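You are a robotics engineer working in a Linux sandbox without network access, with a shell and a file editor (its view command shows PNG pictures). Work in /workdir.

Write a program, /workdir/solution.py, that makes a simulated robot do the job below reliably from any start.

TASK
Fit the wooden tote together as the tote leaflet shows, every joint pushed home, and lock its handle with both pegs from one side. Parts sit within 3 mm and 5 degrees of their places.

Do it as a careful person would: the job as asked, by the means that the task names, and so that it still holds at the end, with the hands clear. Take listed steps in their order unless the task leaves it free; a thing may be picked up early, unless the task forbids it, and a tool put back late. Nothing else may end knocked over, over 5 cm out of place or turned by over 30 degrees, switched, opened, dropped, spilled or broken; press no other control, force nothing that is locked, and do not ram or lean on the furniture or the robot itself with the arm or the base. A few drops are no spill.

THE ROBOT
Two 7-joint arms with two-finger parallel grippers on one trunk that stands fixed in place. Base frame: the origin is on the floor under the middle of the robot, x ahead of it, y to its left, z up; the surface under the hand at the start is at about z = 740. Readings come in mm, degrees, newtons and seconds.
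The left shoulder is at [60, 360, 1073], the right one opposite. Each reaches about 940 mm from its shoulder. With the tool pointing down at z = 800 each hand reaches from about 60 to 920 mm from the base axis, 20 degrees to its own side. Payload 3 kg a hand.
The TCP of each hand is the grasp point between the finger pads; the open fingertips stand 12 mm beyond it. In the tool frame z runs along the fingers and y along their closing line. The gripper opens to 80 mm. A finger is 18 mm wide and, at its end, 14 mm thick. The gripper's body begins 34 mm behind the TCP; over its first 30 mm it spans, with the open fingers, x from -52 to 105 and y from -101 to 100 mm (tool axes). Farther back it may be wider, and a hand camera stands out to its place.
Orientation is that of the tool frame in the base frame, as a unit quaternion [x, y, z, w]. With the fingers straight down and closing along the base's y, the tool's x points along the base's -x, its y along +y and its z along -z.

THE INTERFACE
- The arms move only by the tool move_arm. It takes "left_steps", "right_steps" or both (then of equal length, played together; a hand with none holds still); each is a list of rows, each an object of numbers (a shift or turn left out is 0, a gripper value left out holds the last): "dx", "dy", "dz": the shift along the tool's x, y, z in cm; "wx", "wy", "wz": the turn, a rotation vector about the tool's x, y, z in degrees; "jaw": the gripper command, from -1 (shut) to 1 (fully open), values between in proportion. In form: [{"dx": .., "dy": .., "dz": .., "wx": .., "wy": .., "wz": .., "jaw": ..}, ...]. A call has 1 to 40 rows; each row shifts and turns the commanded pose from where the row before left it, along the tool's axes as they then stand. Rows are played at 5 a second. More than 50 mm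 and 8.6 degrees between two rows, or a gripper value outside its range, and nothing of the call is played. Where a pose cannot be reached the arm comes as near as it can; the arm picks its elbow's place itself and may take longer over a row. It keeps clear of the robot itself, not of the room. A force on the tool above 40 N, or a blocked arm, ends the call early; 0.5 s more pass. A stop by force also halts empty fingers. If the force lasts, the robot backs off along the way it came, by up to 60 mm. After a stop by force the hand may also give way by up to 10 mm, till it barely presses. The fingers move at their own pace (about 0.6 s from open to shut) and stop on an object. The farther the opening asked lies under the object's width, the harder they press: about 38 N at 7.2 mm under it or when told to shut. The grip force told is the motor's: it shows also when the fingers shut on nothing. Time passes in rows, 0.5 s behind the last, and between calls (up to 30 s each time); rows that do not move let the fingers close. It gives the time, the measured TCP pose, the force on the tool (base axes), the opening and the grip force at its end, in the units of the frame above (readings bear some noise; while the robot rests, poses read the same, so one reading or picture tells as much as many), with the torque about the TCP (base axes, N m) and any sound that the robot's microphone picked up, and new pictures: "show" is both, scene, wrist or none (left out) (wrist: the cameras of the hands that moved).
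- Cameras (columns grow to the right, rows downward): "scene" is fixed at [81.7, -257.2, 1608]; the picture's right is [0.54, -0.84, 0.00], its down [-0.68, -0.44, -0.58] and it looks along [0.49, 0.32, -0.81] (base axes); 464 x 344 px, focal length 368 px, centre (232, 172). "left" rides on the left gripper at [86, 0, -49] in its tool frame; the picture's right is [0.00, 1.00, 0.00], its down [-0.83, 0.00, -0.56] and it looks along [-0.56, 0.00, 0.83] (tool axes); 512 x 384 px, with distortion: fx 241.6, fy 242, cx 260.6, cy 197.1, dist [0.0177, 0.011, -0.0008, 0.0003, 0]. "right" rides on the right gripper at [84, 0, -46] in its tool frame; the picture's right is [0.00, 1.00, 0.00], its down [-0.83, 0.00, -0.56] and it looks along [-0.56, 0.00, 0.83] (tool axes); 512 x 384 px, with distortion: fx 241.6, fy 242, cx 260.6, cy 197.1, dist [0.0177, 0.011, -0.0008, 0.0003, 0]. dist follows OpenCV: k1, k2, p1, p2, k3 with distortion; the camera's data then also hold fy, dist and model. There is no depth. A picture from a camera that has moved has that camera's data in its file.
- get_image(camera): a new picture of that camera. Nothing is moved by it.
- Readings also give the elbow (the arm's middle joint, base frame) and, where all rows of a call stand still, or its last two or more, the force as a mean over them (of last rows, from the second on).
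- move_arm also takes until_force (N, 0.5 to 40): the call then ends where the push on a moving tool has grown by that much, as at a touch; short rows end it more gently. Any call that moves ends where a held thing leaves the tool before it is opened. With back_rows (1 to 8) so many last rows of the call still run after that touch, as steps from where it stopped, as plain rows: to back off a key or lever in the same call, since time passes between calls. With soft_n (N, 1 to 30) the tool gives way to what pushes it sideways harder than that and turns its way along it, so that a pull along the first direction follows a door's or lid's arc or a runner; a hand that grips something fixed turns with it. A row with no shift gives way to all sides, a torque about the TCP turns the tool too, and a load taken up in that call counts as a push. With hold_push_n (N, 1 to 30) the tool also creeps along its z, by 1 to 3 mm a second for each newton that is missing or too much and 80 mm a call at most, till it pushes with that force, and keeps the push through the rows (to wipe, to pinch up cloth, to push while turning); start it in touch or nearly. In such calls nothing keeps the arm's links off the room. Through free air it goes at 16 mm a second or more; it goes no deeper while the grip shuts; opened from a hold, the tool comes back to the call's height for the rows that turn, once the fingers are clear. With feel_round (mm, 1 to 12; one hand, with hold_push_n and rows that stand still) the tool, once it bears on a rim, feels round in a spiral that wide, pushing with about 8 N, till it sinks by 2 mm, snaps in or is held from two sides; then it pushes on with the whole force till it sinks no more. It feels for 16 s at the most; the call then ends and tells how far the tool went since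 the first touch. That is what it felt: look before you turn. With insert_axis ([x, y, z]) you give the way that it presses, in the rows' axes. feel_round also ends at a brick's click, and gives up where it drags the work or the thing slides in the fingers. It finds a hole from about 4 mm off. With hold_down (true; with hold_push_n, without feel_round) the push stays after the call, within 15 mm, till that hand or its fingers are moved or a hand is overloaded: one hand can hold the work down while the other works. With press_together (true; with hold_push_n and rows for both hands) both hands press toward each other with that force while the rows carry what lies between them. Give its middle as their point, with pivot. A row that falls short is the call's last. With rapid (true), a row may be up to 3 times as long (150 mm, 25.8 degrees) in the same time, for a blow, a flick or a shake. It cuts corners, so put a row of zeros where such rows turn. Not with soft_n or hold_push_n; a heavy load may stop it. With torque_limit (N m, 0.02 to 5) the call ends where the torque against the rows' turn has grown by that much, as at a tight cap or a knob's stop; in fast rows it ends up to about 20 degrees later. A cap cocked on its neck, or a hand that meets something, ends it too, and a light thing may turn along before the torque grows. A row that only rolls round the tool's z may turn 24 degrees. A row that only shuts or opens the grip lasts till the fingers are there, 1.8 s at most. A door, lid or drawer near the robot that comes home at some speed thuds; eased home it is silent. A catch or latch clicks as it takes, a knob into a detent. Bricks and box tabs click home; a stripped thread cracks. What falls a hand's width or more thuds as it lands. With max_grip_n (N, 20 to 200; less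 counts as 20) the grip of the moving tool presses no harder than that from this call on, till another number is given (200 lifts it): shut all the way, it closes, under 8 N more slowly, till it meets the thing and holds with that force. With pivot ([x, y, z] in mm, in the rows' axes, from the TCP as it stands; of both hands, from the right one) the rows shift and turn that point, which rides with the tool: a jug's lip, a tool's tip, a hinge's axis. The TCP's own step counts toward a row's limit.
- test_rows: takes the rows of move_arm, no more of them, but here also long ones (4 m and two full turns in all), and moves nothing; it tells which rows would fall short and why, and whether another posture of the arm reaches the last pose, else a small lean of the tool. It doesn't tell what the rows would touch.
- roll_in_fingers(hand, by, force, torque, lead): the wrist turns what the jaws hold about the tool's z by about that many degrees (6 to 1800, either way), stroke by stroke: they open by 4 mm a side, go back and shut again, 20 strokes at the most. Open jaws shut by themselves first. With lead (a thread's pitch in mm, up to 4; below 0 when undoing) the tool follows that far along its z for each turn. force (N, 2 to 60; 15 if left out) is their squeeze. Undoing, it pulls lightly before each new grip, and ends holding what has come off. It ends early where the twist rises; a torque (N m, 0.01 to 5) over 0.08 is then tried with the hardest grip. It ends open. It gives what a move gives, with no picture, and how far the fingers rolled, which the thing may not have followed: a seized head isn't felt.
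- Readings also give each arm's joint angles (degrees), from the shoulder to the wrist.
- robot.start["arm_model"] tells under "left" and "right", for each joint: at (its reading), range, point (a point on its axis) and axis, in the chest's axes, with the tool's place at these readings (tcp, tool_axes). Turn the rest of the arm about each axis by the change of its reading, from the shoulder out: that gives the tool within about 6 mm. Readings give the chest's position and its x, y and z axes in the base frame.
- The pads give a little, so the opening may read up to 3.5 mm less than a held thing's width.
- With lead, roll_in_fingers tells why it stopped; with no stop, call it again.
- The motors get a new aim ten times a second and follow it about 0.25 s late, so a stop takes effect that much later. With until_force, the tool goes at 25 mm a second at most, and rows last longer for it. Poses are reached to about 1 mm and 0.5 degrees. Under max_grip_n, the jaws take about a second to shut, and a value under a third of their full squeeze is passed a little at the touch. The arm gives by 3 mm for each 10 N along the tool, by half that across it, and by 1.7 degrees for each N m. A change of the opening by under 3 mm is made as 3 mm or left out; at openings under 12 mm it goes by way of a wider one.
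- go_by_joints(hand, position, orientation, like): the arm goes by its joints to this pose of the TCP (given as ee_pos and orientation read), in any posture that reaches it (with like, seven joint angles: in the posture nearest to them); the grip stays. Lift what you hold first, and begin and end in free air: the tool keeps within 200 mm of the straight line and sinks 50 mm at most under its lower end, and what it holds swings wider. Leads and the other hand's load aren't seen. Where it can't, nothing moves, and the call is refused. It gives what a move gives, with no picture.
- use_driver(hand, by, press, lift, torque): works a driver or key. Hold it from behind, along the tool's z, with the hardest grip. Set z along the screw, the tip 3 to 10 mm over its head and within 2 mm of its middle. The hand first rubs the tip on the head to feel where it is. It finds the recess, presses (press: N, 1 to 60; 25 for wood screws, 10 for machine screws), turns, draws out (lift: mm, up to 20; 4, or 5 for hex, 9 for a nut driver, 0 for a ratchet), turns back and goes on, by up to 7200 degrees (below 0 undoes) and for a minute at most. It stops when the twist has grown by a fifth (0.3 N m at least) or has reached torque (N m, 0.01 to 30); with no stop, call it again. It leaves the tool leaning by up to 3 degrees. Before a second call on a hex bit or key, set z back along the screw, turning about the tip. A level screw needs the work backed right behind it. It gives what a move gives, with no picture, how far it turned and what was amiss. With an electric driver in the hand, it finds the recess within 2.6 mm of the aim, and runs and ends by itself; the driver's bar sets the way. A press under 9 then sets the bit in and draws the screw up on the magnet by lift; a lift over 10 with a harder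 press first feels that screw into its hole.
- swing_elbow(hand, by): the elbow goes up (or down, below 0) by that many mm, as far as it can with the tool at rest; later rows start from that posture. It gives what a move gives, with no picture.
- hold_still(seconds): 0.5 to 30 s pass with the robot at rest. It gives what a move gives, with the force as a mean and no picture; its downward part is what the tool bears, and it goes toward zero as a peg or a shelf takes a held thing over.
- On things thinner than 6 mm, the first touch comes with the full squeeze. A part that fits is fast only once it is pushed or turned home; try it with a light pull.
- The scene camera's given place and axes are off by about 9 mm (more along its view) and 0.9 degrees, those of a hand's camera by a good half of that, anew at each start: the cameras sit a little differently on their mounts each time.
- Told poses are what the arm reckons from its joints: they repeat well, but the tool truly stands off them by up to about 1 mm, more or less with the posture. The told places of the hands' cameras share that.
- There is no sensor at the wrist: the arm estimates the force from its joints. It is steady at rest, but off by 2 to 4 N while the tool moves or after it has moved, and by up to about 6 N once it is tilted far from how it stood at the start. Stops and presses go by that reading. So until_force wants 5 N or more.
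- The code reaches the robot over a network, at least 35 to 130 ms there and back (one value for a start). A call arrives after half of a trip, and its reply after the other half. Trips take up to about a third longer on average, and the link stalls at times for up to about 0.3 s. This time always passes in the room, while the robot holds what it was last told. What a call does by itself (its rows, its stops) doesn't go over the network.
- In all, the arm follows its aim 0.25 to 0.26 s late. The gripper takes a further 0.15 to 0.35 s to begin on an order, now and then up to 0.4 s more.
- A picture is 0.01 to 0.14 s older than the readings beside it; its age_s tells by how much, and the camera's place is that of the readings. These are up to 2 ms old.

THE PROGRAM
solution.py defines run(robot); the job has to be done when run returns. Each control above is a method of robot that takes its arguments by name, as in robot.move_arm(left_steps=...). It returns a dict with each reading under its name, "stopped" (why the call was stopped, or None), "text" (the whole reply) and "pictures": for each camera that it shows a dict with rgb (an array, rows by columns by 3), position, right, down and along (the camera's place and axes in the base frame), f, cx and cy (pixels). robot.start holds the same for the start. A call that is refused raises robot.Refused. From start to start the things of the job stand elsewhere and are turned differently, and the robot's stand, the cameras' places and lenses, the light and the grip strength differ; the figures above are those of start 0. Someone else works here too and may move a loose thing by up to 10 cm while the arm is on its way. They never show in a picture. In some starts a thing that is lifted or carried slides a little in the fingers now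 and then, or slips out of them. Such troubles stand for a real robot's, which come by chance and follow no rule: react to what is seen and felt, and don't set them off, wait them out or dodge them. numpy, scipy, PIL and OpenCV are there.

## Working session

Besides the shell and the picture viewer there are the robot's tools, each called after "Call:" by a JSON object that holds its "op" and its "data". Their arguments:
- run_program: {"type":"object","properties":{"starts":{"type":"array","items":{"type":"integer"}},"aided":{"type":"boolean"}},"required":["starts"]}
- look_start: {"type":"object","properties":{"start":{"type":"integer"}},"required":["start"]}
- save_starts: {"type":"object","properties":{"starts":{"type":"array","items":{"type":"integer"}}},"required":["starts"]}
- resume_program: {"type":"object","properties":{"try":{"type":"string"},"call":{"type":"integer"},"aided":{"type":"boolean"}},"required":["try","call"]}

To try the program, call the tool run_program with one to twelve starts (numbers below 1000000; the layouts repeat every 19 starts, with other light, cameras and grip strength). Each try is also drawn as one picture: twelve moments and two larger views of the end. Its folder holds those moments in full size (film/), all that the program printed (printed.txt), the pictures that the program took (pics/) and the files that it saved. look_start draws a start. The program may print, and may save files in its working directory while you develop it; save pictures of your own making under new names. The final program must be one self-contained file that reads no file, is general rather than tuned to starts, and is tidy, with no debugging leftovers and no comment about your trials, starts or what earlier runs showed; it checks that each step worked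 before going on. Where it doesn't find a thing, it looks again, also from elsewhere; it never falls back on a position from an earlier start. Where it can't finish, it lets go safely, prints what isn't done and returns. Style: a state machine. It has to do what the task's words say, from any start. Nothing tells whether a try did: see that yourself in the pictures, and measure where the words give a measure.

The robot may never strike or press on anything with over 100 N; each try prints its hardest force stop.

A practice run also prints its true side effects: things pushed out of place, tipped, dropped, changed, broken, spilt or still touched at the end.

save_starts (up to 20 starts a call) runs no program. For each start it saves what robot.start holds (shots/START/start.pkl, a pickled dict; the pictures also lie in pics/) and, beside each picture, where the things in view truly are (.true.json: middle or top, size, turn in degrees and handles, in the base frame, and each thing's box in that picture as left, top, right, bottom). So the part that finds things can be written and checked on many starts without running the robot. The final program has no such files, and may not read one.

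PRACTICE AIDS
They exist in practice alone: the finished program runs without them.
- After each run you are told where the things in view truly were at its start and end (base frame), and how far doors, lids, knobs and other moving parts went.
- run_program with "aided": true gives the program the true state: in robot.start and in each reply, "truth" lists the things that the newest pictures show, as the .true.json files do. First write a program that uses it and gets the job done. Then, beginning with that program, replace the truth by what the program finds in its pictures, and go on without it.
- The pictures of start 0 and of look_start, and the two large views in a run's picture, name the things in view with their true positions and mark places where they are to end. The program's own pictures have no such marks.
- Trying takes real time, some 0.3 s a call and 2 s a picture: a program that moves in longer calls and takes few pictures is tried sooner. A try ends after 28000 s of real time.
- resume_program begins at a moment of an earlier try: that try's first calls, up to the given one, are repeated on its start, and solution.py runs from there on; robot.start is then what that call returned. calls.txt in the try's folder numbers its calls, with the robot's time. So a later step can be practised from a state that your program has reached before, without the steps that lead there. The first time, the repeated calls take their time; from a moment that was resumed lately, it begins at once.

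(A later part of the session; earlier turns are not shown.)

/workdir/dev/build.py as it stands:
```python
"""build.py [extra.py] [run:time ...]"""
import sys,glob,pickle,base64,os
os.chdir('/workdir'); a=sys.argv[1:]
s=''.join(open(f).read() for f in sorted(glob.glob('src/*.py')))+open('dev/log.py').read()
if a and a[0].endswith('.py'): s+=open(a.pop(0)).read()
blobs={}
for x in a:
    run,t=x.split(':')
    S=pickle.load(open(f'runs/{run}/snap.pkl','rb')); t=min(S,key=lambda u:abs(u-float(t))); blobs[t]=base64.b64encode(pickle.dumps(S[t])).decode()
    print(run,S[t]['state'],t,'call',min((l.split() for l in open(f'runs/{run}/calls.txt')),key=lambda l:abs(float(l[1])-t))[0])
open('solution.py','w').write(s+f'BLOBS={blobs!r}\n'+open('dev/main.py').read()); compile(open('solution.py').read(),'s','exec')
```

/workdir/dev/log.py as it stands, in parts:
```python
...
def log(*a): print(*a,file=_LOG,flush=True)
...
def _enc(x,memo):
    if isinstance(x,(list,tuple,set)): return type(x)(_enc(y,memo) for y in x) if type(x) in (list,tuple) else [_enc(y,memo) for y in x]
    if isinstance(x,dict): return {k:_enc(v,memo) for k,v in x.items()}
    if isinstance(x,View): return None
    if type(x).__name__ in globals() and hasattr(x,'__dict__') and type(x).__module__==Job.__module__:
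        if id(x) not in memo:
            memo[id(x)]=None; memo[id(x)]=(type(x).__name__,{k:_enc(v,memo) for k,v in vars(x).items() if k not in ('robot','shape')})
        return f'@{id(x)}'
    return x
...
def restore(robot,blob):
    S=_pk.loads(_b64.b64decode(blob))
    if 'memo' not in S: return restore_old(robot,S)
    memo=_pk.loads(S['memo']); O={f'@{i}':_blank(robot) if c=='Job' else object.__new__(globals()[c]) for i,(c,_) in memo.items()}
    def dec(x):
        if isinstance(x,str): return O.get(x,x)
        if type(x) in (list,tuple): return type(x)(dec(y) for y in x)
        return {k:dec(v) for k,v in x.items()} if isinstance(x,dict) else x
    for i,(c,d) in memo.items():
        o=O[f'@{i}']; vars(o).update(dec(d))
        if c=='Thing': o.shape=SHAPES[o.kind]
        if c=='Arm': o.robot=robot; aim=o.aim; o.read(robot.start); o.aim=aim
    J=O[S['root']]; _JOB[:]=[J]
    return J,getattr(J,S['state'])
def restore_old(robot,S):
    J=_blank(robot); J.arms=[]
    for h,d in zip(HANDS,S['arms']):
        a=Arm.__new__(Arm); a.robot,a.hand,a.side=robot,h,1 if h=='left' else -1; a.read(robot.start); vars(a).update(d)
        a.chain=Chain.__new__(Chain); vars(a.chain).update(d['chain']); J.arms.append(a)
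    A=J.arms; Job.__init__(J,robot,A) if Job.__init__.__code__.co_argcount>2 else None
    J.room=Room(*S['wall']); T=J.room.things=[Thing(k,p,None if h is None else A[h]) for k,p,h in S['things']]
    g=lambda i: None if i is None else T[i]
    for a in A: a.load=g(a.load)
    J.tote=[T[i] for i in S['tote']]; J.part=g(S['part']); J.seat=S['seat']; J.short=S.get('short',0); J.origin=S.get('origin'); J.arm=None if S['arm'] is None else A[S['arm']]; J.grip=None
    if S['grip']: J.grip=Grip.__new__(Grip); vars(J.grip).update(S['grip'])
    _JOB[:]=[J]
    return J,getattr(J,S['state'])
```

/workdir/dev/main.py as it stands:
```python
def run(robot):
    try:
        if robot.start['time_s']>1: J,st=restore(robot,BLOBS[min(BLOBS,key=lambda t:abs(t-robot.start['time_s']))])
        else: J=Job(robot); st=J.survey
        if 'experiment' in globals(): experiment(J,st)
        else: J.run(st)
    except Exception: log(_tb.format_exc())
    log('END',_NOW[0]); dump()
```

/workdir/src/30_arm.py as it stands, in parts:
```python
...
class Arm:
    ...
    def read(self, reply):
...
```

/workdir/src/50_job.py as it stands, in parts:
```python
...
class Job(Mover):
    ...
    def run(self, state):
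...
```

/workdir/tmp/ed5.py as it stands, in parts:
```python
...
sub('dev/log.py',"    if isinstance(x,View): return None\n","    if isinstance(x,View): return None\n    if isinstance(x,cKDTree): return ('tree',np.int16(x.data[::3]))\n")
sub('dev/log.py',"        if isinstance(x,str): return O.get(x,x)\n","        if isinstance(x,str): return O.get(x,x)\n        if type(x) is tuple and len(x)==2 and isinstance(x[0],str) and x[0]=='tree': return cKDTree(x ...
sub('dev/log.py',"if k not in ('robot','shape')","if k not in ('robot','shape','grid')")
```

```bash
cd /workdir; cat src/40_plan*
```

```text
# ---------------------------------------------------------------- planning

HAND_BODY = [block(-20, 20, -103, 103, -60, -34), block(-27, 27, -103, 103, -80, -60), block(-33, 33, -103, 103, -106, -80),
             block(-52, -20, -18, 18, -82, -41), block(74, 113, -14, 14, -86, -48), block(27, 86, -14, 14, -100, -70),
             block(-47, 47, -47, 47, -240, -106), block(-90, 90, -47, 47, -150, -112), block(-47, 47, -90, 90, -150, -112)]
LEAFLET_LEAN = np.radians(27)
AMPLE = 14.0        # a clearance beyond which more is no better


@functools.cache
def hand_shape(gap):
    return Shape(None, HAND_BODY + finger_blocks(gap), pitch=8.0)


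def clearance(shape, pose, things):
    """Least distance of a solid at that pose from the things, up to AMPLE."""
    least = AMPLE
    for thing in things:
        seen = inv(thing.pose) @ pose
        if np.linalg.norm(seen[:3, 3]) > shape.radius + thing.shape.radius + AMPLE:
            continue
        for solid, points in ((thing.shape, apply(seen, shape.points)), (shape, apply(inv(seen), thing.shape.points))):
            near = ((points > solid.bounds[0] - least) & (points < solid.bounds[1] + least)).all(1)
            least = solid.distance(points[near]).min(initial=least)
    return least


def cramp(room):
    """The cost of a clearance."""
    return np.inf if room < 2.5 else 3 * (max(AMPLE - room, 0) / (AMPLE - 2.5)) ** 3


def gap_between(balls, others):
    """The gap between two skeletons."""
    return np.linalg.norm(balls[:, None] - others, axis=2).min() - 2 * GIRTH


def crowding(balls, others):
    return cramp(gap_between(balls, others) / 4)


class Room:
    """What the arms have to keep clear of."""

    def __init__(self, things):
        self.things = things
        self.wall, self.leaflet, self.bare = 540, 820, None

    def measure(self, plan):
        """Take the wall, the leaflets and the bare table top from the views."""
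        self.wall, self.leaflet = plan.wall(), plan.leaflet()
        covered = [apply(thing.pose, thing.shape.grid)[:, :2] for thing in self.things]
        self.bare = cKDTree(np.vstack([plan.bare(), *covered]))

    def copy(self):
        room = copy.copy(self)
        room.things = [copy.copy(thing) for thing in self.things]
        return room

    def table_room(self, thing, pose):
        """Clearance of a thing that rests at that pose; there is none off the table or on something unknown."""
        if self.bare.query(apply(pose, thing.shape.grid)[:, :2])[0].max() > 12:
            return 0
        others = [other for other in self.things if other is not thing and other.holder is None]
        return min(self.free(apply(pose, thing.shape.points)), clearance(thing.shape, pose, others))

    def free(self, points):
        """Least distance of the points from the wall and the leaflets."""
        x, y, z = points.T
        ahead = (self.leaflet - x) * np.cos(LEAFLET_LEAN) + (z - TABLE).clip(None, 360) * np.sin(LEAFLET_LEAN)
        return min(ahead.min(), self.wall - 8 - y.max())

    def hand_room(self, tool, gap, spare=()):
        """Clearance of the hand at that pose; the spare things are not counted."""
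        shape = hand_shape(round(gap))
        points = apply(tool, shape.points)
        things = [thing for thing in self.things if thing.holder is None and thing not in spare]
        return min(self.free(points), points[:, 2].min() - TABLE + 4, clearance(shape, tool, things))

    def arm_room(self, arm, joints):
        return self.free(arm.chain.forward(joints)[1][3:]) - 75

    def posture(self, arm, poses, other=None):
        """The easiest posture in which the arm passes through these poses, clear of the other arm's skeleton.

        It gives the strain and the joints at the last pose.
        """
        best = np.inf, None
        for swivel in (0, -30, 30):
            for joints in arm.chain.postures(poses[0], swivel):
                strain = 0
                for pose in poses:
                    joints = arm.chain.solve(pose, joints, swivel)
                    if joints is None or (room := self.arm_room(arm, joints)) < 0:
                        break
                    crowd = 0 if other is None else crowding(arm.chain.skeleton(joints), other)
                    strain = max(strain, arm.chain.strain(joints) + (max(0, 40 - room) / 20) ** 2 + crowd)
                else:
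                    if strain < best[0]:
                        best = strain, joints
            if best[0] < 0.6:
                break
        return best


class Grip:
    """A way to hold a part: the tool's pose in the part's frame, and how the open hand stands off that as it closes."""

    def __init__(self, point, yaw, tilt, width, opening, cost=0.0, aside=0, lean=0):
        self.tool = shift(*point) @ turn(Z, yaw) @ DOWN @ turn(Y, tilt)
        self.onset = self.tool @ shift(y=aside) @ turn(X, lean)
        self.width, self.opening = width, opening + 2 * abs(aside)
        self.cost = cost + (tilt / 35) ** 2 + abs(aside) / 12 + abs(lean) / 7
        self.name = point, yaw, tilt, aside, lean


def mirrored(pairs):
    return sorted({(side * a, side * b) for a, b in pairs for side in (-1, 1)})


TILTS = (-30, -15, 0, 15, 30)
GRIPS = {
    "end": [Grip((0, 0, 113), yaw, tilt, 60, 80) for yaw in (-90, 90) for tilt in TILTS],
    "side": [Grip((x, 0, 42), yaw, tilt, 12, 28, (x / 45) ** 2 + (tilt < 0)) for x in (-66, -16, 0, 16, 66) for yaw in (0, 180) for tilt in TILTS],
    "divider": [Grip((x * side, 0, 49), 90 - 90 * side, tilt, 12, 26, (x / 45) ** 2) for side in (-1, 1)
                for x, tilt in ((26, 45), (30, 40), (36, 35), (42, 30), (48, 25), (56, 20), (62, 15), (62, 10))],
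    "lid": [Grip((0, 0, 22), yaw, tilt, 20, 40, 0, *offset) for yaw in range(0, 360, 15) for tilt in TILTS
            for offset in mirrored([(0, 0), (14, 0), (12, 10)])],
    "handle": [Grip((x, 0, 7), yaw, tilt, 26, 42, (x / 45) ** 2, *offset) for x in (-70, -35, 0, 35, 70) for yaw in (0, 180)
               for tilt in (0, 20) for offset in mirrored([(0, 0), (10, 0), (18, 0), (6, 10), (14, 10), (6, 18), (14, 18)])],
    "peg": [Grip((-12 - tilt / 7, 0, 0), 180, tilt, 18, 28, 0, *offset) for tilt in (-15, 0, 15, 30)
            for offset in mirrored([(0, 0), (10, 0), (0, 10), (0, 20), (10, 10), (10, 20), (-10, 20)])],
}

ORDER = ("end", "side", "divider", "lid", "handle", "peg")
SEATS = {       # in the floor's frame
    "end": [shift(x) @ turn(Z, 90) for x in (-100, 100)],
    "side": [shift(0, y) for y in (-50, 50)],
    "divider": [shift(x) @ turn(Z, 90) for x in (-38, 38)],
    "lid": [shift(z=56)],
    "handle": [shift(z=120)],
    "peg": [shift(x, -30 * side, 120) @ turn(Z, 90 * side) for side in (-1, 1) for x in (-100, 100)],
}
TRAVEL = {"end": 17, "side": 56, "divider": 56, "lid": 6, "handle": 30, "peg": 64}      # from first touch to home
LEADS = {"end": -17 * Z, "side": 14 * Z, "divider": 14 * Z, "lid": -6 * Z, "handle": -15 * Z, "peg": 64 * X}   # what goes in first
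TOPS = {"floor": (0, 0, 0), "end": (20, 0, 135), "side": (0, 0, 56), "divider": (0, 0, 56), "lid": (0, 0, 27), "handle": (0, 0, 15)}
NO_WAY = 100.0      # the cost of what can't be done


def joint_axes(kind):
    """Two ways aside and the way out of a joint, in its seat's frame."""
    return np.array([Z, Y, -X]).T if kind == "peg" else np.eye(3)


def short_of(kind, seat, distance):
    """A part's pose that far short of its seat."""
    return seat @ shift(*distance * joint_axes(kind)[:, 2])


def shortfall(kind, pose, seat):
    """How far the outer of a part's two ends stands from home along its way in."""
    ends = SHAPES[kind].bounds * X
    return ((apply(inv(seat) @ pose, ends) - ends) @ joint_axes(kind)[:, 2]).max()


def in_joint(kind, pose, seat, beyond=-4):
    """Whether a part stands in line with its seat, and no more than beyond mm short of entering it."""
    *aside, out = apply(inv(seat), pose[:3, 3]) @ joint_axes(kind)
    lined_up = abs(pose[:3, 0] @ seat[:3, 0]) > 0.96 and pose[:3, 2] @ seat[:3, 2] > 0.96
    return lined_up and np.linalg.norm(aside) < 10 + max(beyond, 0) and -8 < out < TRAVEL[kind] + max(beyond, -TRAVEL[kind] / 4)


def levelled(shape, pose):
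    """The pose of a board that hangs askew in its stand, turned level about the rail that bears it."""
    first, last = apply(pose, shape.bounds * X)
    pivot = first + (last - first) * np.clip((TABLE + 20 - first[2]) / (last[2] - first[2] + 1e-6), 0, 1)
    return shift(*pivot) @ turn(Z, heading(pose)) @ shift(-apply(inv(pose), pivot)[0])


def open_seats(tote, kind):
    """The free seats for that kind, in the floor's frame.  The second peg goes in from the side of the first."""
    taken = [inv(tote[0].pose) @ thing.pose for thing in tote if thing.kind == kind]
    seats = [seat for seat in SEATS[kind] if all(apart(seat, pose)[0] > 65 for pose in taken)]
    return [seat for seat in seats if kind != "peg" or all(seat[1, 3] * pose[1, 3] > 0 for pose in taken)]


def fingertips(point, yaw, tilt):
    """The tool's pose with the lowest edge of the shut fingers at that point."""
    return Grip(point, yaw, tilt, 0, 0).tool @ shift(9 * np.sign(tilt), 0, -12)


def stroke(arm, joints, tool, seat):
    """The arm's skeleton at both ends of a peg's way in; tool is the tool's pose in the peg's frame."""
    ends = [arm.chain.solve(short_of("peg", seat, distance) @ tool, joints, joints[2]) for distance in (0, TRAVEL["peg"] + 6)]
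    return np.vstack([arm.chain.skeleton(end) for end in (joints, *ends) if end is not None])


def plan_hold(room, arm, floor, seat, worker):
    """How the arm can best hold the tote down at its other end while a peg goes into the seat.

    worker is the skeleton of the arm that pushes the peg.  It gives the cost, the tool's pose and the joints.
    """
    best, end = (np.inf, None, None), -apply(inv(floor), seat[:3, 3])[0]
    for tilt, yaw in itertools.product((0, -20, 20, -40, 40, -60, 60), range(0, 360, 30)):
        tool = floor @ fingertips((end, 0, 135), yaw, tilt)
        cost = (tilt / 45) ** 2 + crowding(apply(tool, HAND_BALLS), worker)
        if cost < best[0] and (cost := cost + cramp(room.hand_room(shift(z=AMPLE) @ tool, 0))) < best[0]:
            strain, joints = room.posture(arm, [shift(z=60) @ tool, tool], worker)
            best = min(best, (cost + strain, tool, joints), key=lambda hold: hold[0])
    return best


def hold_costs(room, arms, floor, seat):
    """For each arm that could push a peg into the seat, what it costs the other to hold the tote down."""
    costs, tool = {}, min(GRIPS["peg"], key=lambda grip: grip.cost).tool
    for arm, helper in (arms, arms[::-1]):
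        _, joints = room.posture(arm, [short_of("peg", seat, TRAVEL["peg"]) @ tool, seat @ tool])
        if joints is not None:
            costs[arm] = plan_hold(room, helper, floor, seat, stroke(arm, joints, tool, seat))[0]
    return costs


def plan_move(room, arms, part, seat):
    """The cheapest way to bring the part to the seat; arms tells which may do it, and at what extra cost.

    It is (cost, arm, grip, the seat as the part will stand, how far above that it has to be let go).
    """
    kind, holder, best = part.kind, part.holder, (NO_WAY,)
    seats = [seat @ turn(Z, flip) for flip in ((0,) if kind == "peg" else (0, 180))]
    for grip in [holder.grip] if holder else sorted(GRIPS[kind], key=lambda grip: grip.cost):
        if grip.cost > best[0]:
            break
        pick = 0 if holder else grip.cost + cramp(room.hand_room(part.pose @ grip.onset, grip.opening, [part]))
        tool = inv(part.pose) if holder else grip.tool
        puts = [(*min((pick + short / 7 + cramp(room.hand_room(shift(z=short) @ seat @ tool, grip.width + 8, [part]) + 3 * (kind == "peg")), short)
                      for short in ((10, 14, 18, 23) if kind == "divider" else (0,))), seat) for seat in seats if pick < best[0]]
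        for arm, extra in arms.items():
            if holder not in (None, arm) or all(put[0] + extra >= best[0] for put in puts):
                continue
            extra += 0 if holder else room.posture(arm, [shift(z=up) @ part.pose @ grip.onset for up in (0, 90)])[0]
            for cost, short, seat in puts:
                if cost + extra < best[0]:
                    way = [pose @ tool for pose in (seat, shift(z=40) @ short_of(kind, seat, TRAVEL[kind]))]
                    best = min(best, (cost + extra + room.posture(arm, way)[0], arm, grip, seat, short), key=lambda move: move[0])
    return best


def plan_step(room, arms, tote, kind):
    """Share the open seats among the loose parts of that kind.  Gives (part, seat, move) for each, the next one first."""
    floor, parts = tote[0].pose, [thing for thing in room.things if thing.kind == kind and thing not in tote]
    seats, moves = open_seats(tote, kind), {}
    for s, seat in enumerate(seats):
        extras = hold_costs(room, arms, floor, floor @ seat) if kind == "peg" else dict.fromkeys(arms, 0)
        moves.update({(part, s): plan_move(room, extras, part, floor @ seat) for part in parts})
    shares = [[(part, floor @ seats[s], moves[part, s]) for part, s in zip(parts, order)]
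              for order in itertools.permutations(range(len(seats)), len(parts))
              if kind != "peg" or len({seats[s][1, 3] for s in order}) == 1]
    best = min(shares, key=lambda steps: sum(move[0] for _, _, move in steps))
    return sorted(best, key=lambda step: (step[0].holder is None, step[2][0]))


def rehearse(room, arms, way, kinds):
    """The worst cost of a move for each of these kinds, if the job were done with the floor shifted by way."""
    room, costs = room.copy(), {}
    tote = room.things[:1]
    tote[0].pose = shift(*way) @ tote[0].pose
    for kind in ORDER:
        if kind in kinds:
            costs[kind] = max(move[0] for _, _, move in plan_step(room, arms, tote, kind))
        for part, seat in zip([thing for thing in room.things if thing.kind == kind], SEATS[kind]):
            part.pose = tote[0].pose @ seat
            tote.append(part)
    return costs


def plan_press(room, arms, part, poses):
    """The easiest way to bear on a part with shut fingers at these poses of it; the first of the arms is preferred.

    It gives the cost, the arm, the tool's pose in the part's frame and the joints at the last pose.
    """
    best = (np.inf,)
    for tilt, yaw in itertools.product((0, 15, -15, 30), (180,) if part.kind == "peg" else (0, 90, 180, 270)):
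        if part.kind == "peg":
            tool = Grip((-16, 0, -5), yaw, tilt, 0, 0).tool @ shift(-9, 0, -12)
        else:
            tool = fingertips(TOPS[part.kind], yaw, tilt)
        cost = (tilt / 20) ** 2 + cramp(min(room.hand_room(pose @ tool, 0, [part]) for pose in poses) + 3)
        for arm in arms if cost < best[0] else ():
            strain, joints = room.posture(arm, [poses[0] @ tool, shift(z=70) @ poses[-1] @ tool])
            best = min(best, (cost + strain + 4 * arms.index(arm), arm, tool, joints), key=lambda press: press[0])
    return best


def drag_ways(room, arms, thing):
    """The shifts by which a thing on the table can be dragged, the short ones first."""
    here = min(room.table_room(thing, thing.pose), 6)
    for distance, angle in itertools.product((25, 40, 60, 90), np.arange(12) * np.pi / 6):
        way = distance * np.array([np.cos(angle), np.sin(angle), 0])
        rooms = [room.table_room(thing, shift(*share * way) @ thing.pose) for share in (0.25, 0.5, 0.75, 1)]
        if min(rooms) > here - 0.5 and rooms[-1] > 6 and plan_press(room, arms, thing, [shift(*way) @ thing.pose, thing.pose])[0] < NO_WAY:
            yield way
```

```bash
cd /workdir; sed -n 1,330p src/50_job.py
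```

```text
# ---------------------------------------------------------------- moving about

PARKED = {"left": shift(260, 400, 1340) @ DOWN, "right": shift(360, -420, 1150) @ DOWN}
TALLEST = TABLE + 160


class Mover:
    """Takes the hands from place to place over the table."""

    def __init__(self, robot):
        self.arms = [Arm(robot, hand) for hand in HANDS]
        self.room = Room([thing for group in kit() for thing in group])

    def other(self, arm):
        return self.arms[1 - self.arms.index(arm)]

    def outline(self, arm, tool):
        """Points on the hand and its load with the tool at that pose."""
        points = hand_shape(round(arm.gap)).points
        if arm.load:
            points = np.vstack([points, apply(arm.load.pose, arm.load.shape.points)])
        return apply(tool, points)

    def raised(self, arm, tool, joints, least):
        """A pose above the given one from which the arm can swing over everything, drawn in by least or more, and its joints."""
        rise = max(0, TALLEST + 45 - self.outline(arm, tool)[:, 2].min())
        inward = unit((arm.chain.points[0] - tool[:3, 3]) * (1, 1, 0))
        for pull in range(least, 260, 15):
            pose = shift(*(pull * inward + rise * Z)) @ tool
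            found = arm.chain.solve(pose, joints, joints[2])
            if found is not None and found[3] > 45:
                return pose, found
        raise Trouble("there is no room to lift the hand")

    def swing_room(self, arm, first, last):
        """Least distance of the hand and its load from the wall, the leaflets and the other arm on a way by the joints."""
        other = self.other(arm).chain.skeleton(self.other(arm).joints)
        return min(min(self.room.free(self.outline(arm, arm.chain.forward(joints)[0])), gap_between(arm.chain.skeleton(joints), other))
                   for joints in np.linspace(first, last, 16))

    def travel(self, arm, target, joints):
        """Lift the hand, swing it over to above the target and lower it there."""
        here, posture = arm.aim, arm.joints
        if joints is None:
            raise Trouble("that place is out of reach")
        for pull in (0, 60, 120, 180):
            (start, first), (over, last) = self.raised(arm, here, posture, pull), self.raised(arm, target, joints, pull)
            if self.swing_room(arm, first, last) < 12:
                continue
            if apart(start, arm.aim)[0] > 10 and not arm.path(by_the_top(arm.aim, start), 30):
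                raise Trouble("the hand was stopped as it rose")
            if arm.swing(over, last):
                break
        else:
            raise Trouble("the arm found no way over")
        if not arm.path(by_the_top(over, target), 30):
            raise Trouble("the hand was stopped as it came down")

    def go(self, arm, target):
        self.travel(arm, target, self.room.posture(arm, [target])[1])

    def park(self, arm):
        if apart(arm.aim, PARKED[arm.hand])[0] > 20:
            self.go(arm, PARKED[arm.hand])


def by_the_top(start, end):
    """A way between two poses that goes sideways at the height of the higher one."""
    low, high = sorted((start, end), key=lambda pose: pose[2, 3])
    corner = shift(z=high[2, 3] - low[2, 3]) @ low
    return [corner, end] if apart(corner, high)[0] > 40 and apart(corner, low)[0] > 5 else [end]


# ---------------------------------------------------------------- the job

SIGHTS = [      # what each camera looks at, in a first and a second round: target, distance, bearing, slope
    {"left": [((690, 200), 430, 0, 66), ((660, 500), 430, 45, 60), ((660, 60), 400, -65, 60)],
     "right": [((720, -80), 430, 0, 66), ((640, 160), 400, 70, 60), ((640, -160), 400, -35, 64)]},
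    {"left": [((520, 480), 380, 10, 75), ((480, 180), 380, -40, 72), ((720, 330), 360, -15, 55)],
     "right": [((520, -180), 380, -10, 75), ((500, 60), 380, 45, 72), ((740, -40), 360, 30, 55)]},
]
COMFORT = 10.0      # the cost up to which a move is easy enough
STIFFNESS = 2.1     # of the arm, N/mm
HOLD, PUSH = 24, 9  # N, to hold the tote down and to push a peg

# how far a thing may be from where it is expected, in mm and degrees
ON_TABLE = np.array([15, 15, 0.5, 0.1, 0.1, 8])
ON_STAND = np.array([5, 5, 2, 2, 3, 4])
NUDGED = np.array([5, 5, 1, 0.3, 0.3, 3])
IN_HAND = np.array([4, 0.5, 4, 0.1, 4, 0.3])
LID_IN_HAND = np.array([4, 0.5, 4, 0.5, 4, 3])
IN_JOINT = np.array([2, 2, 5, 1, 2, 1])
IN_HOLE = np.array([5, 0.5, 0.5, 0, 1, 1])

# offsets along and across a joint that are tried in turn where a part lands on an edge
ACROSS = [(0, 0), (0, 0.6), (0, -0.6), (0.4, 0), (0, 1.2), (0, -1.2), (1.2, 0), (-1.2, 0), (1.2, 0.6), (-1.2, -0.6),
          (1.2, -0.6), (-1.2, 0.6), (0, 1.8), (0, -1.8)]
ALONG = [(0, 0), (0.8, 0), (-0.8, 0), (0, 0.4), (0, -0.4), (1.6, 0), (-1.6, 0), (0.8, 0.4), (-0.8, -0.4), (2.4, 0), (-2.4, 0)]
AROUND = [(0, 0), *[radius * np.array([np.sin(angle), np.cos(angle)]) for radius, count in ((0.9, 5), (1.8, 9))
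                    for angle in np.arange(count) * 4 * np.pi / count]]
PROBES = [(0, 0), (-1.1, 0), (1.1, 0), (0, 1), (0, -1), (-2.2, 0), (2.2, 0), (-1.1, 1), (-1.1, -1), (1.1, 1), (1.1, -1)]
LAP = [(56, 6, ACROSS), (28, -6, ALONG)]    # first into the slots, a little to one end; then along them till the notches meet
STAGES = {      # where edges meet on the way in: distance from home, shift along the joint before it, offsets to try
    "end": [(17, 0, ACROSS)], "side": LAP, "divider": LAP, "lid": [(6, 0, AROUND)], "handle": [],
}
FORKING = [     # the handle's way into its forks; see tipped()
    [(-3.5, -3.5, -3.5, -4, -4, 0), (-3.5, -3.5, -3.5, -4, -8, 22), (-3.5, -3.5, -3.5, 4.5, -5, 22)],
    [(-3.5, 0, -3.5, 4.5, -5, 22)], [(2.5, 0, -3.5, 4.5, -5, 22)], [(2.5, 0.3, -3.5, 4.5, 4.5, 22)], [(2.5, 1, 1, 4.5, 4.5, 22)],
    [(2, 3, 3, 4.5, 4.5, 10), (1.5, 4, 4, 5, 5, 4), (1.5, 4.2, 4.2, 7, 7, 0)], [(0, 0, 0, 7, 7, 0)], [(0, 0, 0, 12, 12, 0)]]


def tipped(lead, side, along, across1, across2, depth1, depth2, roll):
    """The handle's pose off its seat, rolled so that its lower edge on that side hangs lowest.

    The edge stands across toward that side, and depth deep, in the leading fork (1) and in the other (2).
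    """
    edge = shift(0, 9 * side, -15)
    middle = shift(lead * along, side * (across1 + across2) / 2, TRAVEL["handle"] - (depth1 + depth2) / 2)
    skew = twist(np.array([0, 0, 0, 0, depth1 - depth2, side * (across1 - across2)]) * lead / 200)
    return middle @ edge @ skew @ turn(X, -side * roll) @ inv(edge)


class Job(Mover):
    """The state machine.  Each state is a method that returns the next state."""

    def __init__(self, robot):
        super().__init__(robot)
        self.start_views = [arm.view(robot.start) for arm in self.arms]
        self.tote = self.room.things[:1]        # the floor and what is fitted on it
        self.arm, self.part = self.arms[0], None
        self.seat = self.short = self.origin = self.way = self.goal = self.idle = None
        self.presses = self.drags = 0

    def run(self, state):
        troubles = 0
        while state:
            snapshot(self, state)
            try:
                state = state()
            except Trouble as trouble:
                log("Trouble:", trouble)
                troubles += 1
                state = self.recover if troubles < 6 else None

    def home(self):
        """Where the part in work is to go."""
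        return self.tote[0].pose @ self.seat

    def loose(self):
        return [thing for kind in ORDER for thing in self.room.things if thing.kind == kind and thing not in self.tote]

    def touching(self, thing):
        """The other things that this one rests on or bears."""
        return [other for other in self.room.things if other is not thing and other.holder is None
                and clearance(thing.shape, thing.pose, [other]) < 2]

    # ------------------------------------------------------------ finding the things

    def scan(self, sights):
        """Pictures of the table from these sights."""
        views = []
        for arm in self.arms:
            self.park(self.other(arm))
            for target, *way in sights[arm.hand]:
                self.go(arm, gaze(arm, (*target, TABLE), *way))
                views.append(arm.look())
        return views

    def find(self, things, plan, arms=()):
        """Fit things that stand together where they were, or else wherever the views show them."""
        body = Body(things, ON_TABLE, footing(things[0].pose))
        fit(plan.views, [body], self.room.things, COARSE)
        if body.match < 0.78:
            about = [Thing(thing.kind, shift(z=TABLE) @ seat) for thing, seat in zip(things, body.seats)]
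            places = [place @ shift(z=TABLE) for _, place in plan.spot(about)]
            if arms:
                body.first = places[0]
                body.put(places[0])
                fit(plan.views, [body], self.room.things, WIDE, arms)
            if body.match < 0.78:
                best_fit(plan.views, body, [body.first, *places], self.room.things, 4, WIDE)
        log("  find", things[0].kind, told(body), check(things[0]))
        return body

    def survey(self):
        """Find the kit as it is laid out, and how the cameras sit on the hands."""
        views, groups = self.start_views, kit()
        for sights in SIGHTS:
            views = views + self.scan(sights)
            plan, bodies, self.room.things = Plan(views), [], []
            for group in groups:
                bodies.append(self.find(group, plan, () if bodies else self.arms))
                self.room.things += group
            fit(views, bodies, (), COARSE, self.arms)
            log("survey", [round(b.match, 2) for b in bodies], [untwist(inv(a.told_mount) @ a.mount)[:3] for a in self.arms])
            if min(body.match for body in bodies) > 0.7:
                break
        else:
            raise Trouble("not all of the kit is found")
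        self.room.measure(plan)
        self.tote = self.room.things[:1]
        return self.arrange

    def refit(self, views, part):
        """Fit a loose part where it was, or a little way along its slot."""
        on_table = part.pose[2, 3] < TABLE + 17 and slant(part.pose) < 2
        body = Body([part], ON_TABLE if on_table else ON_STAND)
        frames = [part.pose @ shift(x) @ turn(Y, pitch) for x in range(-24, 25, 2) for pitch in (-3, 0, 3)]
        best_fit(views, body, [part.pose] if on_table or part.kind == "peg" else frames, self.room.things)
        return body

    def search(self):
        """Look over the whole table and find every thing anew."""
        views = []
        for sights in SIGHTS:
            views += self.scan(sights)
            plan, parts = Plan(views), [part for part in self.loose() if part.holder is None]
            stands = [thing for thing in self.room.things[1:] if thing.kind not in ORDER]
            groups = [self.tote] + [[stand, *[part for part in self.touching(stand) if part in parts]] for stand in stands]
            missing = [group[0] for group in groups if self.find(group, plan).match < 0.6]
            for part in parts:
                pose = part.pose
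                body = self.refit(views, part)
                log("  refit", part.kind, told(body), check(part))
                if body.match < 0.7:
                    part.pose = pose
                    if not self.hunt(part, plan):
                        missing.append(part)
            if not missing:
                return self.choose
        raise Trouble(f"the {missing[0].kind} is not found")

    def hunt(self, part, plan):
        return part.kind in ("lid", "handle") and self.find([part], plan).match > 0.7

    # ------------------------------------------------------------ choosing what to do next

    def arrange(self):
        """Rehearse the job.  If some move is too cramped or too far, drag the floor to a better place first."""
        def worry(costs):
            return sum(max(cost - COMFORT, 0) for cost in costs.values())

        costs = rehearse(self.room, self.arms, np.zeros(3), ORDER)
        hard = [kind for kind in ORDER if costs[kind] > COMFORT]
        log("rehearsal", {k: round(float(c), 1) for k, c in costs.items()})
        self.part, self.way, best = self.tote[0], None, (worry(costs) - 2, 0)
        for way in drag_ways(self.room, self.arms, self.part) if hard and self.drags < 3 else ():
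            if best[0] == 0 and np.linalg.norm(way) > np.linalg.norm(self.way) + 1:
                break
            if worry(rehearse(self.room, self.arms, way, hard)) <= best[0]:
                costs = rehearse(self.room, self.arms, way, ORDER)
                if (rating := (worry(costs), sum(costs.values()) + np.linalg.norm(way) / 10)) < best:
                    self.way, best = way, rating
        return self.choose if self.way is None else self.drag

    def choose(self):
        """Take the next part in the leaflet's order, and plan its move."""
        if not self.loose():
            return self.finish
        kind, floor = self.loose()[0].kind, self.tote[0].pose
        for self.part in [part for part in self.loose() if part.kind == kind and part.holder is None]:
            for self.seat in open_seats(self.tote, kind):
                if in_joint(kind, self.part.pose, self.home()):
                    return self.press
        self.part, seat, (cost, *move) = plan_step(self.room, self.arms, self.tote, kind)[0]
        if move:
            self.arm, self.arm.grip, seat, self.short = move
            self.seat, self.presses = inv(floor) @ seat, 0
            log("choose", kind, self.arm.hand, round(cost, 1), self.arm.grip.name, self.short)
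            return self.bring if self.part.holder else self.fetch
        if kind in ("lid", "handle") and self.part.holder is None:
            for self.way in drag_ways(self.room, self.arms, self.part):
                moved = self.room.copy()
                part = moved.things[self.room.things.index(self.part)]
                part.pose = shift(*self.way) @ part.pose
                if plan_move(moved, dict.fromkeys(self.arms, 0), part, seat)[0] < COMFORT - 3:
                    return self.drag
        raise Trouble(f"there is no way to bring the {kind}")

    def drag(self):
        """Bear on a thing with the shut fingers and slide it along the table."""
        thing, way = self.part, self.way
        self.drags += 1
        _, self.arm, tool, joints = plan_press(self.room, self.arms, thing, [shift(*way) @ thing.pose, thing.pose])
        arm = self.arm
        log("drag", thing.kind, arm.hand, way)
        self.park(self.other(arm))
        arm.jaws(0)
        self.travel(arm, shift(z=70) @ thing.pose @ tool, joints)
        if self.refit([arm.look()], thing).match < 0.6:
            raise Trouble(f"the {thing.kind} is not where it was")
        self.bear(arm, thing.pose @ tool, 14 if thing.kind == "floor" else 5)
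        arm.line(shift(*way) @ arm.aim, 4, rest=2)
        log("  dragged", arm.force)
        arm.line(shift(z=75) @ arm.aim, 15)
        frames = [shift(*share * way) @ thing.pose @ turn(Z, yaw) for share in np.arange(0, 1.11, 0.05) for yaw in range(-6, 7, 2)]
        thing.pose = shift(*way) @ thing.pose
        body = best_fit([arm.look()], Body([thing], ON_TABLE), frames, self.room.things)
        log("  lies", told(body), check(thing))
        if body.match < 0.7:
            raise Trouble(f"the {thing.kind} did not follow the fingers")
        return self.arrange if thing.kind == "floor" else self.choose

    def bear(self, arm, touch, force):
        """Lower the fingers to where they should touch, and on till they press with that force."""
        if not (arm.line(shift(z=30) @ touch) and arm.line(shift(z=5) @ touch, 8, until_force=10)):
            raise Trouble("the fingers met something on their way down")
        idle = arm.rest()[2]
        for depth in np.arange(force / 6, force / STIFFNESS + 8, 1.5):
            arm.line(shift(z=-depth) @ touch, 4, rest=2)
            if arm.force[2] - idle > force:
                log("  bears", round(depth, 1), arm.force, idle)
                return
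        raise Trouble("the fingers found nothing to bear on")

    # ------------------------------------------------------------ taking a part

    def fetch(self):
        """Look at the part from above and from near, grip it and lift it."""
        arm, part, grip = self.arm, self.part, self.arm.grip
        self.park(self.other(arm))
        arm.jaws(grip.opening)
        self.travel(arm, shift(z=90) @ part.pose @ grip.onset, self.room.posture(arm, [shift(z=up) @ part.pose @ grip.onset for up in (0, 90)])[1])
        views, self.origin = [], part.pose
        for up in (90, 35):
            if views:
                arm.line(shift(z=up) @ part.pose @ grip.onset)
            views.append(arm.look())
            body = self.refit(views, part)
            log("  see", part.kind, views[-1].id, told(body), check(part))
```

```bash
cd /workdir; sed -n 331,620p src/50_job.py
```

```text
            if body.match < 0.6:
                part.pose = self.origin
                raise Trouble(f"the {part.kind} is not where it was")
        if self.room.hand_room(part.pose @ grip.onset, grip.opening, [part]) < 1:
            arm.line(shift(z=55) @ arm.aim)
            return self.choose
        if not arm.line(part.pose @ grip.onset, 10, until_force=12):
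            raise Trouble(f"the fingers met something at the {part.kind}")
        arm.jaws(0)
        log("  gap", arm.gap, arm.force)
        if abs(arm.gap - grip.width) > 3:
            raise Trouble(f"the fingers missed the {part.kind}")
        self.origin, under = part.pose, [thing for thing in self.touching(part) if thing.kind not in ORDER]
        part.pose, part.holder, arm.load = inv(grip.tool), arm, part
        if under and part.kind != "peg" and 1.5 < slant(self.origin) < 25:
            arm.line(levelled(part.shape, self.origin) @ grip.tool, 2)
        if not (arm.line(shift(z=40) @ arm.aim, 10) and arm.line(shift(z=50) @ arm.aim)):
            raise Trouble(f"the {part.kind} did not come up")
        view = arm.look()
        self.in_hand(view)
        for stand in under:
            body = Body([copy.copy(stand)], NUDGED)
            fit([view], [body], [thing for thing in self.room.things if thing is not stand], COARSE)
            log("  stand", told(body))
        return self.bring

    def check_grip(self):
        if self.arm.gap < self.arm.grip.width - 4:
            raise Trouble(f"the {self.part.kind} slipped out of the fingers")

    def in_hand(self, view):
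        """Find how the part lies between the pads: it can slide and pivot on them, but hardly leave their plane."""
        self.check_grip()
        part, others = self.part, self.room.things
        body = Body([part], LID_IN_HAND if part.kind == "lid" else IN_HAND, part.pose @ self.arm.grip.tool)
        x, _, z, _, pivot, _ = untwist(body.frame)
        body.first = flat = twist(np.array([x, 0, z, 0, pivot, 0]))
        fit([view], [body], others, COARSE)
        if body.match < 0.75:
            down = view.tool[2, :3] * (-1, 0, -1)
            slides = [shift(*down * slide) @ flat @ turn(Y, pivot) for slide in range(0, 26, 2) for pivot in np.arange(-24, 25, 1.5)]
            best_fit([view], body, slides, others)
        body.first = np.eye(4)
        log("  in hand", view.id, told(body), self.arm.gap)

    # ------------------------------------------------------------ lining a part up

    def level_tote(self):
        """The tote as a body to be fitted, set level on the table."""
        tote = Body(self.tote, NUDGED)
        tote.first = footing(self.tote[0].pose) @ shift(z=18)
        tote.put(tote.first)
        return tote

    def sight(self, views, tote):
        """Take one more picture, and find both the held part and the tote."""
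        views.append(self.arm.look())
        self.in_hand(views[-1])
        fit(views, [tote], self.room.things, COARSE if len(views) == 1 else FINE)
        log("  tote", told(tote), check(self.tote[0]))
        if tote.match < 0.65:
            raise Trouble("the tote is not where it was")

    def tool_for(self, distance, up=0):
        """The tool's pose with the held part that far short of its seat."""
        return shift(z=up) @ short_of(self.part.kind, self.home(), distance) @ inv(self.part.pose)

    def near_side(self):
        """1 if the arm's shoulder lies on the positive side across the joint, else -1."""
        return np.sign(apply(inv(self.home()), self.arm.chain.points[0])[1])

    def overlook(self):
        """A pose above the seat from which the camera looks down on the nearer joint."""
        kind = self.part.kind
        tool = self.tool_for(TRAVEL[kind] + (10 if kind == "peg" else 5), 50)
        aside = 65 * self.near_side() * self.home()[:3, 1] if kind == "handle" else 0
        return shift(*unit(tool[:3, 0] * (1, 1, 0)) * (40 if kind in ("side", "handle") else 0) + aside) @ tool

    def bring(self):
        """Carry the part over its joint."""
        self.park(self.other(self.arm))
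        _, joints = self.room.posture(self.arm, [self.tool_for(0), self.tool_for(TRAVEL[self.part.kind], 40)])
        self.travel(self.arm, self.overlook(), joints)
        return self.align

    def align(self):
        """Bring the part square before its joint, by sight."""
        arm, hover = self.arm, TRAVEL[self.part.kind] + (8 if self.part.kind == "peg" else 12)
        views, tote = [], self.level_tote()
        self.sight(views, tote)
        if not (arm.path([self.tool_for(hover, 43), shift(z=2) @ self.tool_for(hover) @ turn(Z, 1.3)], 15) and arm.line(self.tool_for(hover))):
            raise Trouble(f"the {self.part.kind} met something before its joint")
        if self.part.kind == "peg":
            self.steady(inv(self.part.pose))
        for _ in range(2):
            self.sight(views, tote)
            miss = untwist(inv(arm.pose) @ self.tool_for(hover))
            log("  askew", miss * [1, 1, 1, 57, 57, 57])
            if np.degrees(np.linalg.norm(miss[3:])) < 0.3:
                break
            arm.settle(arm.aim @ twist(miss))
        for distance in (6, 3):
            arm.line(shift(*self.axes() @ ((0, 0, TRAVEL[self.part.kind] + distance) - self.tip())) @ arm.aim, 8)
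        self.goal, self.idle = shift(*self.axes()[:, 2] * -self.tip()[2]) @ arm.aim @ self.part.pose, arm.rest()
        log("    from", self.tip())
        return self.pin if self.part.kind == "peg" else self.insert

    def steady(self, tool):
        """Hold the tote down with the other hand, or the peg would shove it away."""
        arm, helper = self.arm, self.other(self.arm)
        _, touch, joints = plan_hold(self.room, helper, self.tote[0].pose, self.home(), stroke(arm, arm.joints, tool, self.home()))
        if touch is None:
            raise Trouble("the other hand can't hold the tote")
        log("  hold", round(_, 1), show(touch))
        helper.jaws(0)
        self.travel(helper, shift(z=40) @ touch, joints)
        self.bear(helper, touch, HOLD)

    def let_up(self):
        """Take the other hand off the tote."""
        helper = self.other(self.arm)
        if apart(helper.aim, PARKED[helper.hand])[0] > 20:
            helper.line(shift(z=40) @ helper.aim, 8)
            self.park(helper)

    # ------------------------------------------------------------ putting a part in

    def axes(self):
        return self.home()[:3, :3] @ joint_axes(self.part.kind)

    def tip(self):
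        """How far the leading edge of the held part stands from home, in the joint's axes."""
        lead = LEADS[self.part.kind]
        return (apply(self.arm.pose @ self.part.pose, lead) - apply(self.home(), lead)) @ self.axes()

    def advance(self, *stops, **options):
        """Aim the leading edge at these places in turn.  True if it got to the last one freely."""
        arm = self.arm
        arm.path([shift(*self.axes() @ stop) @ self.goal @ inv(self.part.pose) for stop in stops], 5, rest=2, **options)
        lag = self.tip()[2] - stops[-1][2] + self.resistance() / STIFFNESS
        log("    ", np.array(stops[-1]), self.tip(), ((arm.force - self.idle) @ self.axes()).round(1), round(lag, 1))
        self.check_grip()
        return not arm.stopped and lag < 2.3

    def resistance(self):
        return (self.arm.force - self.idle) @ self.axes()[:, 2]

    def shifted(self):
        """Look how far the part has moved in the fingers; it is aimed by its new place from then on."""
        part, held = self.part, self.part.pose
        self.in_hand(self.arm.look())
        moved = np.abs(apply(inv(held) @ part.pose, part.shape.bounds) - part.shape.bounds).max()
        if moved < 0.7:
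            part.pose = held
        return moved

    def insert(self):
        """Lower the part into its joint.  Where it lands on an edge, lift it a little and try beside that."""
        arm, kind, aside = self.arm, self.part.kind, np.zeros(2)
        if kind == "handle":
            seat = self.home()
            lead, side = np.sign(arm.pose[:3, 0] @ seat[:3, 0]), self.near_side()
            for way in FORKING:
                arm.path([seat @ tipped(lead, side, *stop) @ inv(seat) @ self.goal @ inv(self.part.pose) for stop in way], 4, rest=2)
                log("    roll", way[-1], self.tip(), ((arm.force - self.idle) @ self.axes()).round(1))
            if self.shifted() > 3.5:
                raise Trouble("the handle caught on a fork")
        for catch, along, taps in STAGES[kind]:
            stops = [(*aside, catch + 4)] if catch < TRAVEL[kind] else []
            for aside in aside + (along, 0) + np.array(taps):
                if self.advance(*stops, (*aside, catch + 2), (*aside, catch - 3.7)) and (catch < 10 or self.advance((*aside, catch - 9))):
                    break
                stops = [(*aside, catch + 3)]
                self.advance(*stops)
                self.shifted()
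            else:
                raise Trouble(f"the {kind} did not go in")
        if not self.advance((*aside, max(self.short, 2)), until_force=10) and self.tip()[2] > self.short + 6:
            raise Trouble(f"the {kind} stuck in its joint")
        if not self.short:
            self.advance((*aside, -8))
            self.advance((*aside, 0))
        return self.release

    def pin(self):
        """Push the peg through fork and handle in small steps.  Where it catches, draw it back a little and try beside that."""
        mouth = TRAVEL["peg"]
        distance, centre, least = mouth + 3, np.array([-0.5, 0]), mouth + 3
        probes = list(PROBES)
        while probes:
            aside = centre + probes.pop(0)
            self.advance((*aside, distance + 2), (*aside, distance))
            while self.resistance() < PUSH and distance > -8:
                distance -= 2
                self.advance((*aside, distance))
            short = self.tip()[2]
            if short < 1.5:
                self.advance((*aside, short))
                return self.release
            if short < min(least - 8, mouth - 8):
                centre, least, probes = aside, short, PROBES[1:]
            distance = short + 5
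            self.advance((*aside, distance))
            if distance > mouth:
                self.shifted()
        raise Trouble("the peg did not go in")

    def release(self):
        arm, part = self.arm, self.part
        arm.jaws(arm.grip.width + 8)
        part.pose, part.holder, arm.load = arm.pose @ part.pose, None, None
        self.let_up()
        arm.line(shift(z=70) @ arm.aim, 15)
        return self.check

    def check(self):
        """Look whether the part is home."""
        part, kind, view = self.part, self.part.kind, self.arm.look()
        tote = self.level_tote()
        fit([view], [tote], self.room.things, COARSE)
        part.pose = self.home()
        body = Body([part], IN_HOLE if kind == "peg" else IN_JOINT)
        fit([view], [body], self.room.things, COARSE)
        if body.match < 0.75 or kind == "peg":
            frames = [short_of(kind, self.home(), distance) @ turn(Y, pivot)
                      for distance in range(TRAVEL[kind] + 2) for pivot in ([0] if kind == "peg" else range(-12, 13, 2))]
            best_fit([view], body, frames, self.room.things, 4)
        short = shortfall(kind, part.pose, self.home())
        log("  seated", view.id, told(body), told(tote), check(part), "short", round(short, 1), true_peg(self))
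        if min(body.match, tote.match) < 0.55:
            raise Trouble(f"the {kind} is not seen in its joint")
        if short < (2 if kind == "peg" else 2.5) + 0.4 * self.presses:
            part.pose = self.home()
            self.tote.append(part)
            return self.choose
        if self.presses >= 5:
            raise Trouble(f"the {kind} does not go home")
        return self.press

    def press(self):
        """Push the part home with the shut fingers."""
        part, kind, seat = self.part, self.part.kind, self.home()
        self.presses += 1
        cost, *press = plan_press(self.room, [self.arm, self.other(self.arm)], part, [seat, part.pose])
        if not press:
            raise Trouble(f"there is no way to press the {kind} home")
        self.arm, tool, joints = press
        arm, start = self.arm, short_of(kind, seat, shortfall(kind, part.pose, seat) + 7) @ tool
        log("  press", arm.hand)
        self.park(self.other(arm))
        arm.jaws(0)
        self.travel(arm, shift(z=70) @ start, joints)
        if not (arm.line(shift(z=25) @ start) and arm.line(start, 8, until_force=10)):
            raise Trouble(f"the fingers met something at the {kind}")
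        if kind == "peg":
            self.steady(tool)
        arm.line(short_of(kind, seat, -10) @ tool, 2 if kind == "peg" else 4, until_force=PUSH if kind == "peg" else 18)
        log("    pressed", apply(inv(seat) @ arm.pose @ inv(tool), np.zeros(3)), arm.force)
        arm.line(short_of(kind, arm.aim @ inv(tool), 8) @ tool, 8)
        self.let_up()
        arm.line(shift(z=70) @ short_of(kind, seat, 10) @ tool, 15)
        return self.check

    # ------------------------------------------------------------ troubles and the end

    def recover(self):
        """Get the hands free of the work, then look at everything anew."""
        arm, part = self.arm, self.arm.load
        arm.rest()
        if part and arm.gap > arm.grip.width - 4:
            held = arm.pose @ part.pose
            if in_joint(part.kind, held, self.home(), 15):
                arm.line(shift(*self.axes()[:, 2] * (TRAVEL[part.kind] + 20 - shortfall(part.kind, held, self.home()))) @ arm.aim, 6)
        elif part:
            log("LOST", part.kind, show(arm.pose), "from", show(self.origin))
            part.pose, part.holder, arm.load = self.origin, None, None
        elif arm.gap > 3:
            arm.jaws(arm.grip.opening)
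        self.let_up()
        arm.line(shift(z=60) @ arm.aim, 15)
        return self.search

    def finish(self):
        for arm in self.arms:
            self.park(arm)
```

```bash
cd /workdir; python - <<'E'
s=open('dev/log.py').read()
a=s.index('def restore_old'); b=s.index('def run(robot)')
s=s[:a]+s[b:]
s=s.replace("    if 'memo' not in S: return restore_old(robot,S)\n","")
s=s.replace("""    J=O[S['root']]; _JOB[:]=[J]
""","""    J=O[S['root']]; _JOB[:]=[J]
    if not hasattr(J,'drags'):
        J.drags=0; J.way=None
        J.room.bare=cKDTree(np.stack(np.meshgrid(np.arange(340,J.room.leaflet,4),np.arange(-300,J.room.wall,4)),-1).reshape(-1,2))
        for a in J.arms: a.grip=J.grip
    if 'upgrade' in globals(): upgrade(J)
""")
s=s.replace("""    if isinstance(x,View): return None
""","""    if isinstance(x,View): return None
    if isinstance(x,cKDTree): return ('tree',np.int16(x.data[::5]))
""")
s=s.replace("if k not in ('robot','shape')","if k not in ('robot','shape','grid')")
s=s.replace("""        if type(x) in (list,tuple): return type(x)(dec(y)""","""        if type(x) is tuple and len(x)==2 and isinstance(x[0],str) and x[0]=='tree': return cKDTree(x[1])
        if type(x) in (list,tuple): return type(x)(dec(y)""")
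open('dev/log.py','w').write(s)
E
python dev/build.py 039_start42:473.9 039_start47:480; cat dev/brief.py; grep -n '^==' runs/039_start47/log.txt | tail -12
```

```text
039_start42 bring 473.9 call 336
039_start47 release 482.9 call 339
import sys,re,glob
for d in sorted(glob.glob(f'/workdir/runs/{sys.argv[1]}*')):
    print('#',d.split('/')[-1]); pat=sys.argv[2] if len(sys.argv)>2 else 'choose |Trouble|Error|STOP|SOUND|END|NOT'
    for l in open(d+'/log.txt'):
        if re.search(pat,l) and not l.startswith('== choose'): print(l.rstrip()[:170])
285:== choose t=579.8 real=540
287:== fetch t=579.8 real=542
292:== bring t=597.5 real=558
293:== align t=599.9 real=562
297:== recover t=600.9 real=564
298:== bring t=602.0 real=565
299:== align t=605.5 real=570
303:== recover t=606.4 real=572
304:== bring t=608.5 real=575
305:== align t=611.2 real=579
309:== recover t=612.2 real=580
310:== bring t=613.3 real=582Traceback (most recent call last):
  File "<stdin>", line 2, in <module>
ValueError: substring not found
```

```bash
cd /workdir; python - <<'E'
s=open('dev/log.py').read()
a=s.index('def restore_old')
s=s[:a]
s=s.replace("    if 'memo' not in S: return restore_old(robot,S)\n","")
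s=s.replace("""    J=O[S['root']]; _JOB[:]=[J]
""","""    J=O[S['root']]; _JOB[:]=[J]
    if not hasattr(J,'drags'):
        J.drags=0; J.way=None
        J.room.bare=cKDTree(np.stack(np.meshgrid(np.arange(340,J.room.leaflet,4),np.arange(-300,J.room.wall,4)),-1).reshape(-1,2))
        for a in J.arms: a.grip=J.grip
    if 'upgrade' in globals(): upgrade(J)
""")
s=s.replace("""    if isinstance(x,View): return None
""","""    if isinstance(x,View): return None
    if isinstance(x,cKDTree): return ('tree',np.int16(x.data[::5]))
""")
s=s.replace("if k not in ('robot','shape')","if k not in ('robot','shape','grid')")
s=s.replace("""        if type(x) in (list,tuple): return type(x)(dec(y)""","""        if type(x) is tuple and len(x)==2 and isinstance(x[0],str) and x[0]=='tree': return cKDTree(x[1])
        if type(x) in (list,tuple): return type(x)(dec(y)""")
open('dev/log.py','w').write(s)
E
grep -n '^==' runs/039_start47/log.txt | sed -n '52,70p';  grep -n '^==' runs/039_start42/log.txt | sed -n '52,70p'
```

```text
196:== fetch t=379.3 real=351
201:== bring t=401.9 real=365
202:== align t=406.2 real=369
208:== insert t=411.2 real=375
222:== release t=432.6 real=404
223:== check t=435.9 real=406
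225:== choose t=436.9 real=408
227:== fetch t=436.9 real=409
232:== bring t=453.0 real=420
233:== align t=458.2 real=425
242:== start_peg t=466.8 real=436
253:== release t=482.9 real=457
254:== check t=486.1 real=459
256:== press t=487.1 real=461
259:== check t=497.6 real=472
261:== press t=498.5 real=473
264:== check t=509.0 real=482
266:== press t=509.9 real=484
269:== check t=520.3 real=493
208:== fetch t=390.8 real=398
213:== bring t=414.9 real=413
214:== align t=421.6 real=420
220:== insert t=426.9 real=426
234:== release t=448.1 real=464
235:== check t=451.5 real=467
237:== choose t=452.5 real=468
239:== fetch t=452.5 real=468
244:== bring t=473.9 real=486
245:== align t=478.1 real=490
251:== start_peg t=482.4 real=496
284:== align t=532.3 real=561
293:== start_peg t=540.8 real=570
388:== recover t=683.4 real=716
389:== bring t=684.4 real=717
390:== align t=687.2 real=720
396:== start_peg t=691.4 real=725
400:== recover t=693.5 real=727
401:== bring t=695.5 real=729
```

```bash
cd /workdir; python dev/build.py 039_start42:473.9 039_start47:436.9
```

```text
039_start42 bring 473.9 call 336
039_start47 fetch 436.9 call 302
```

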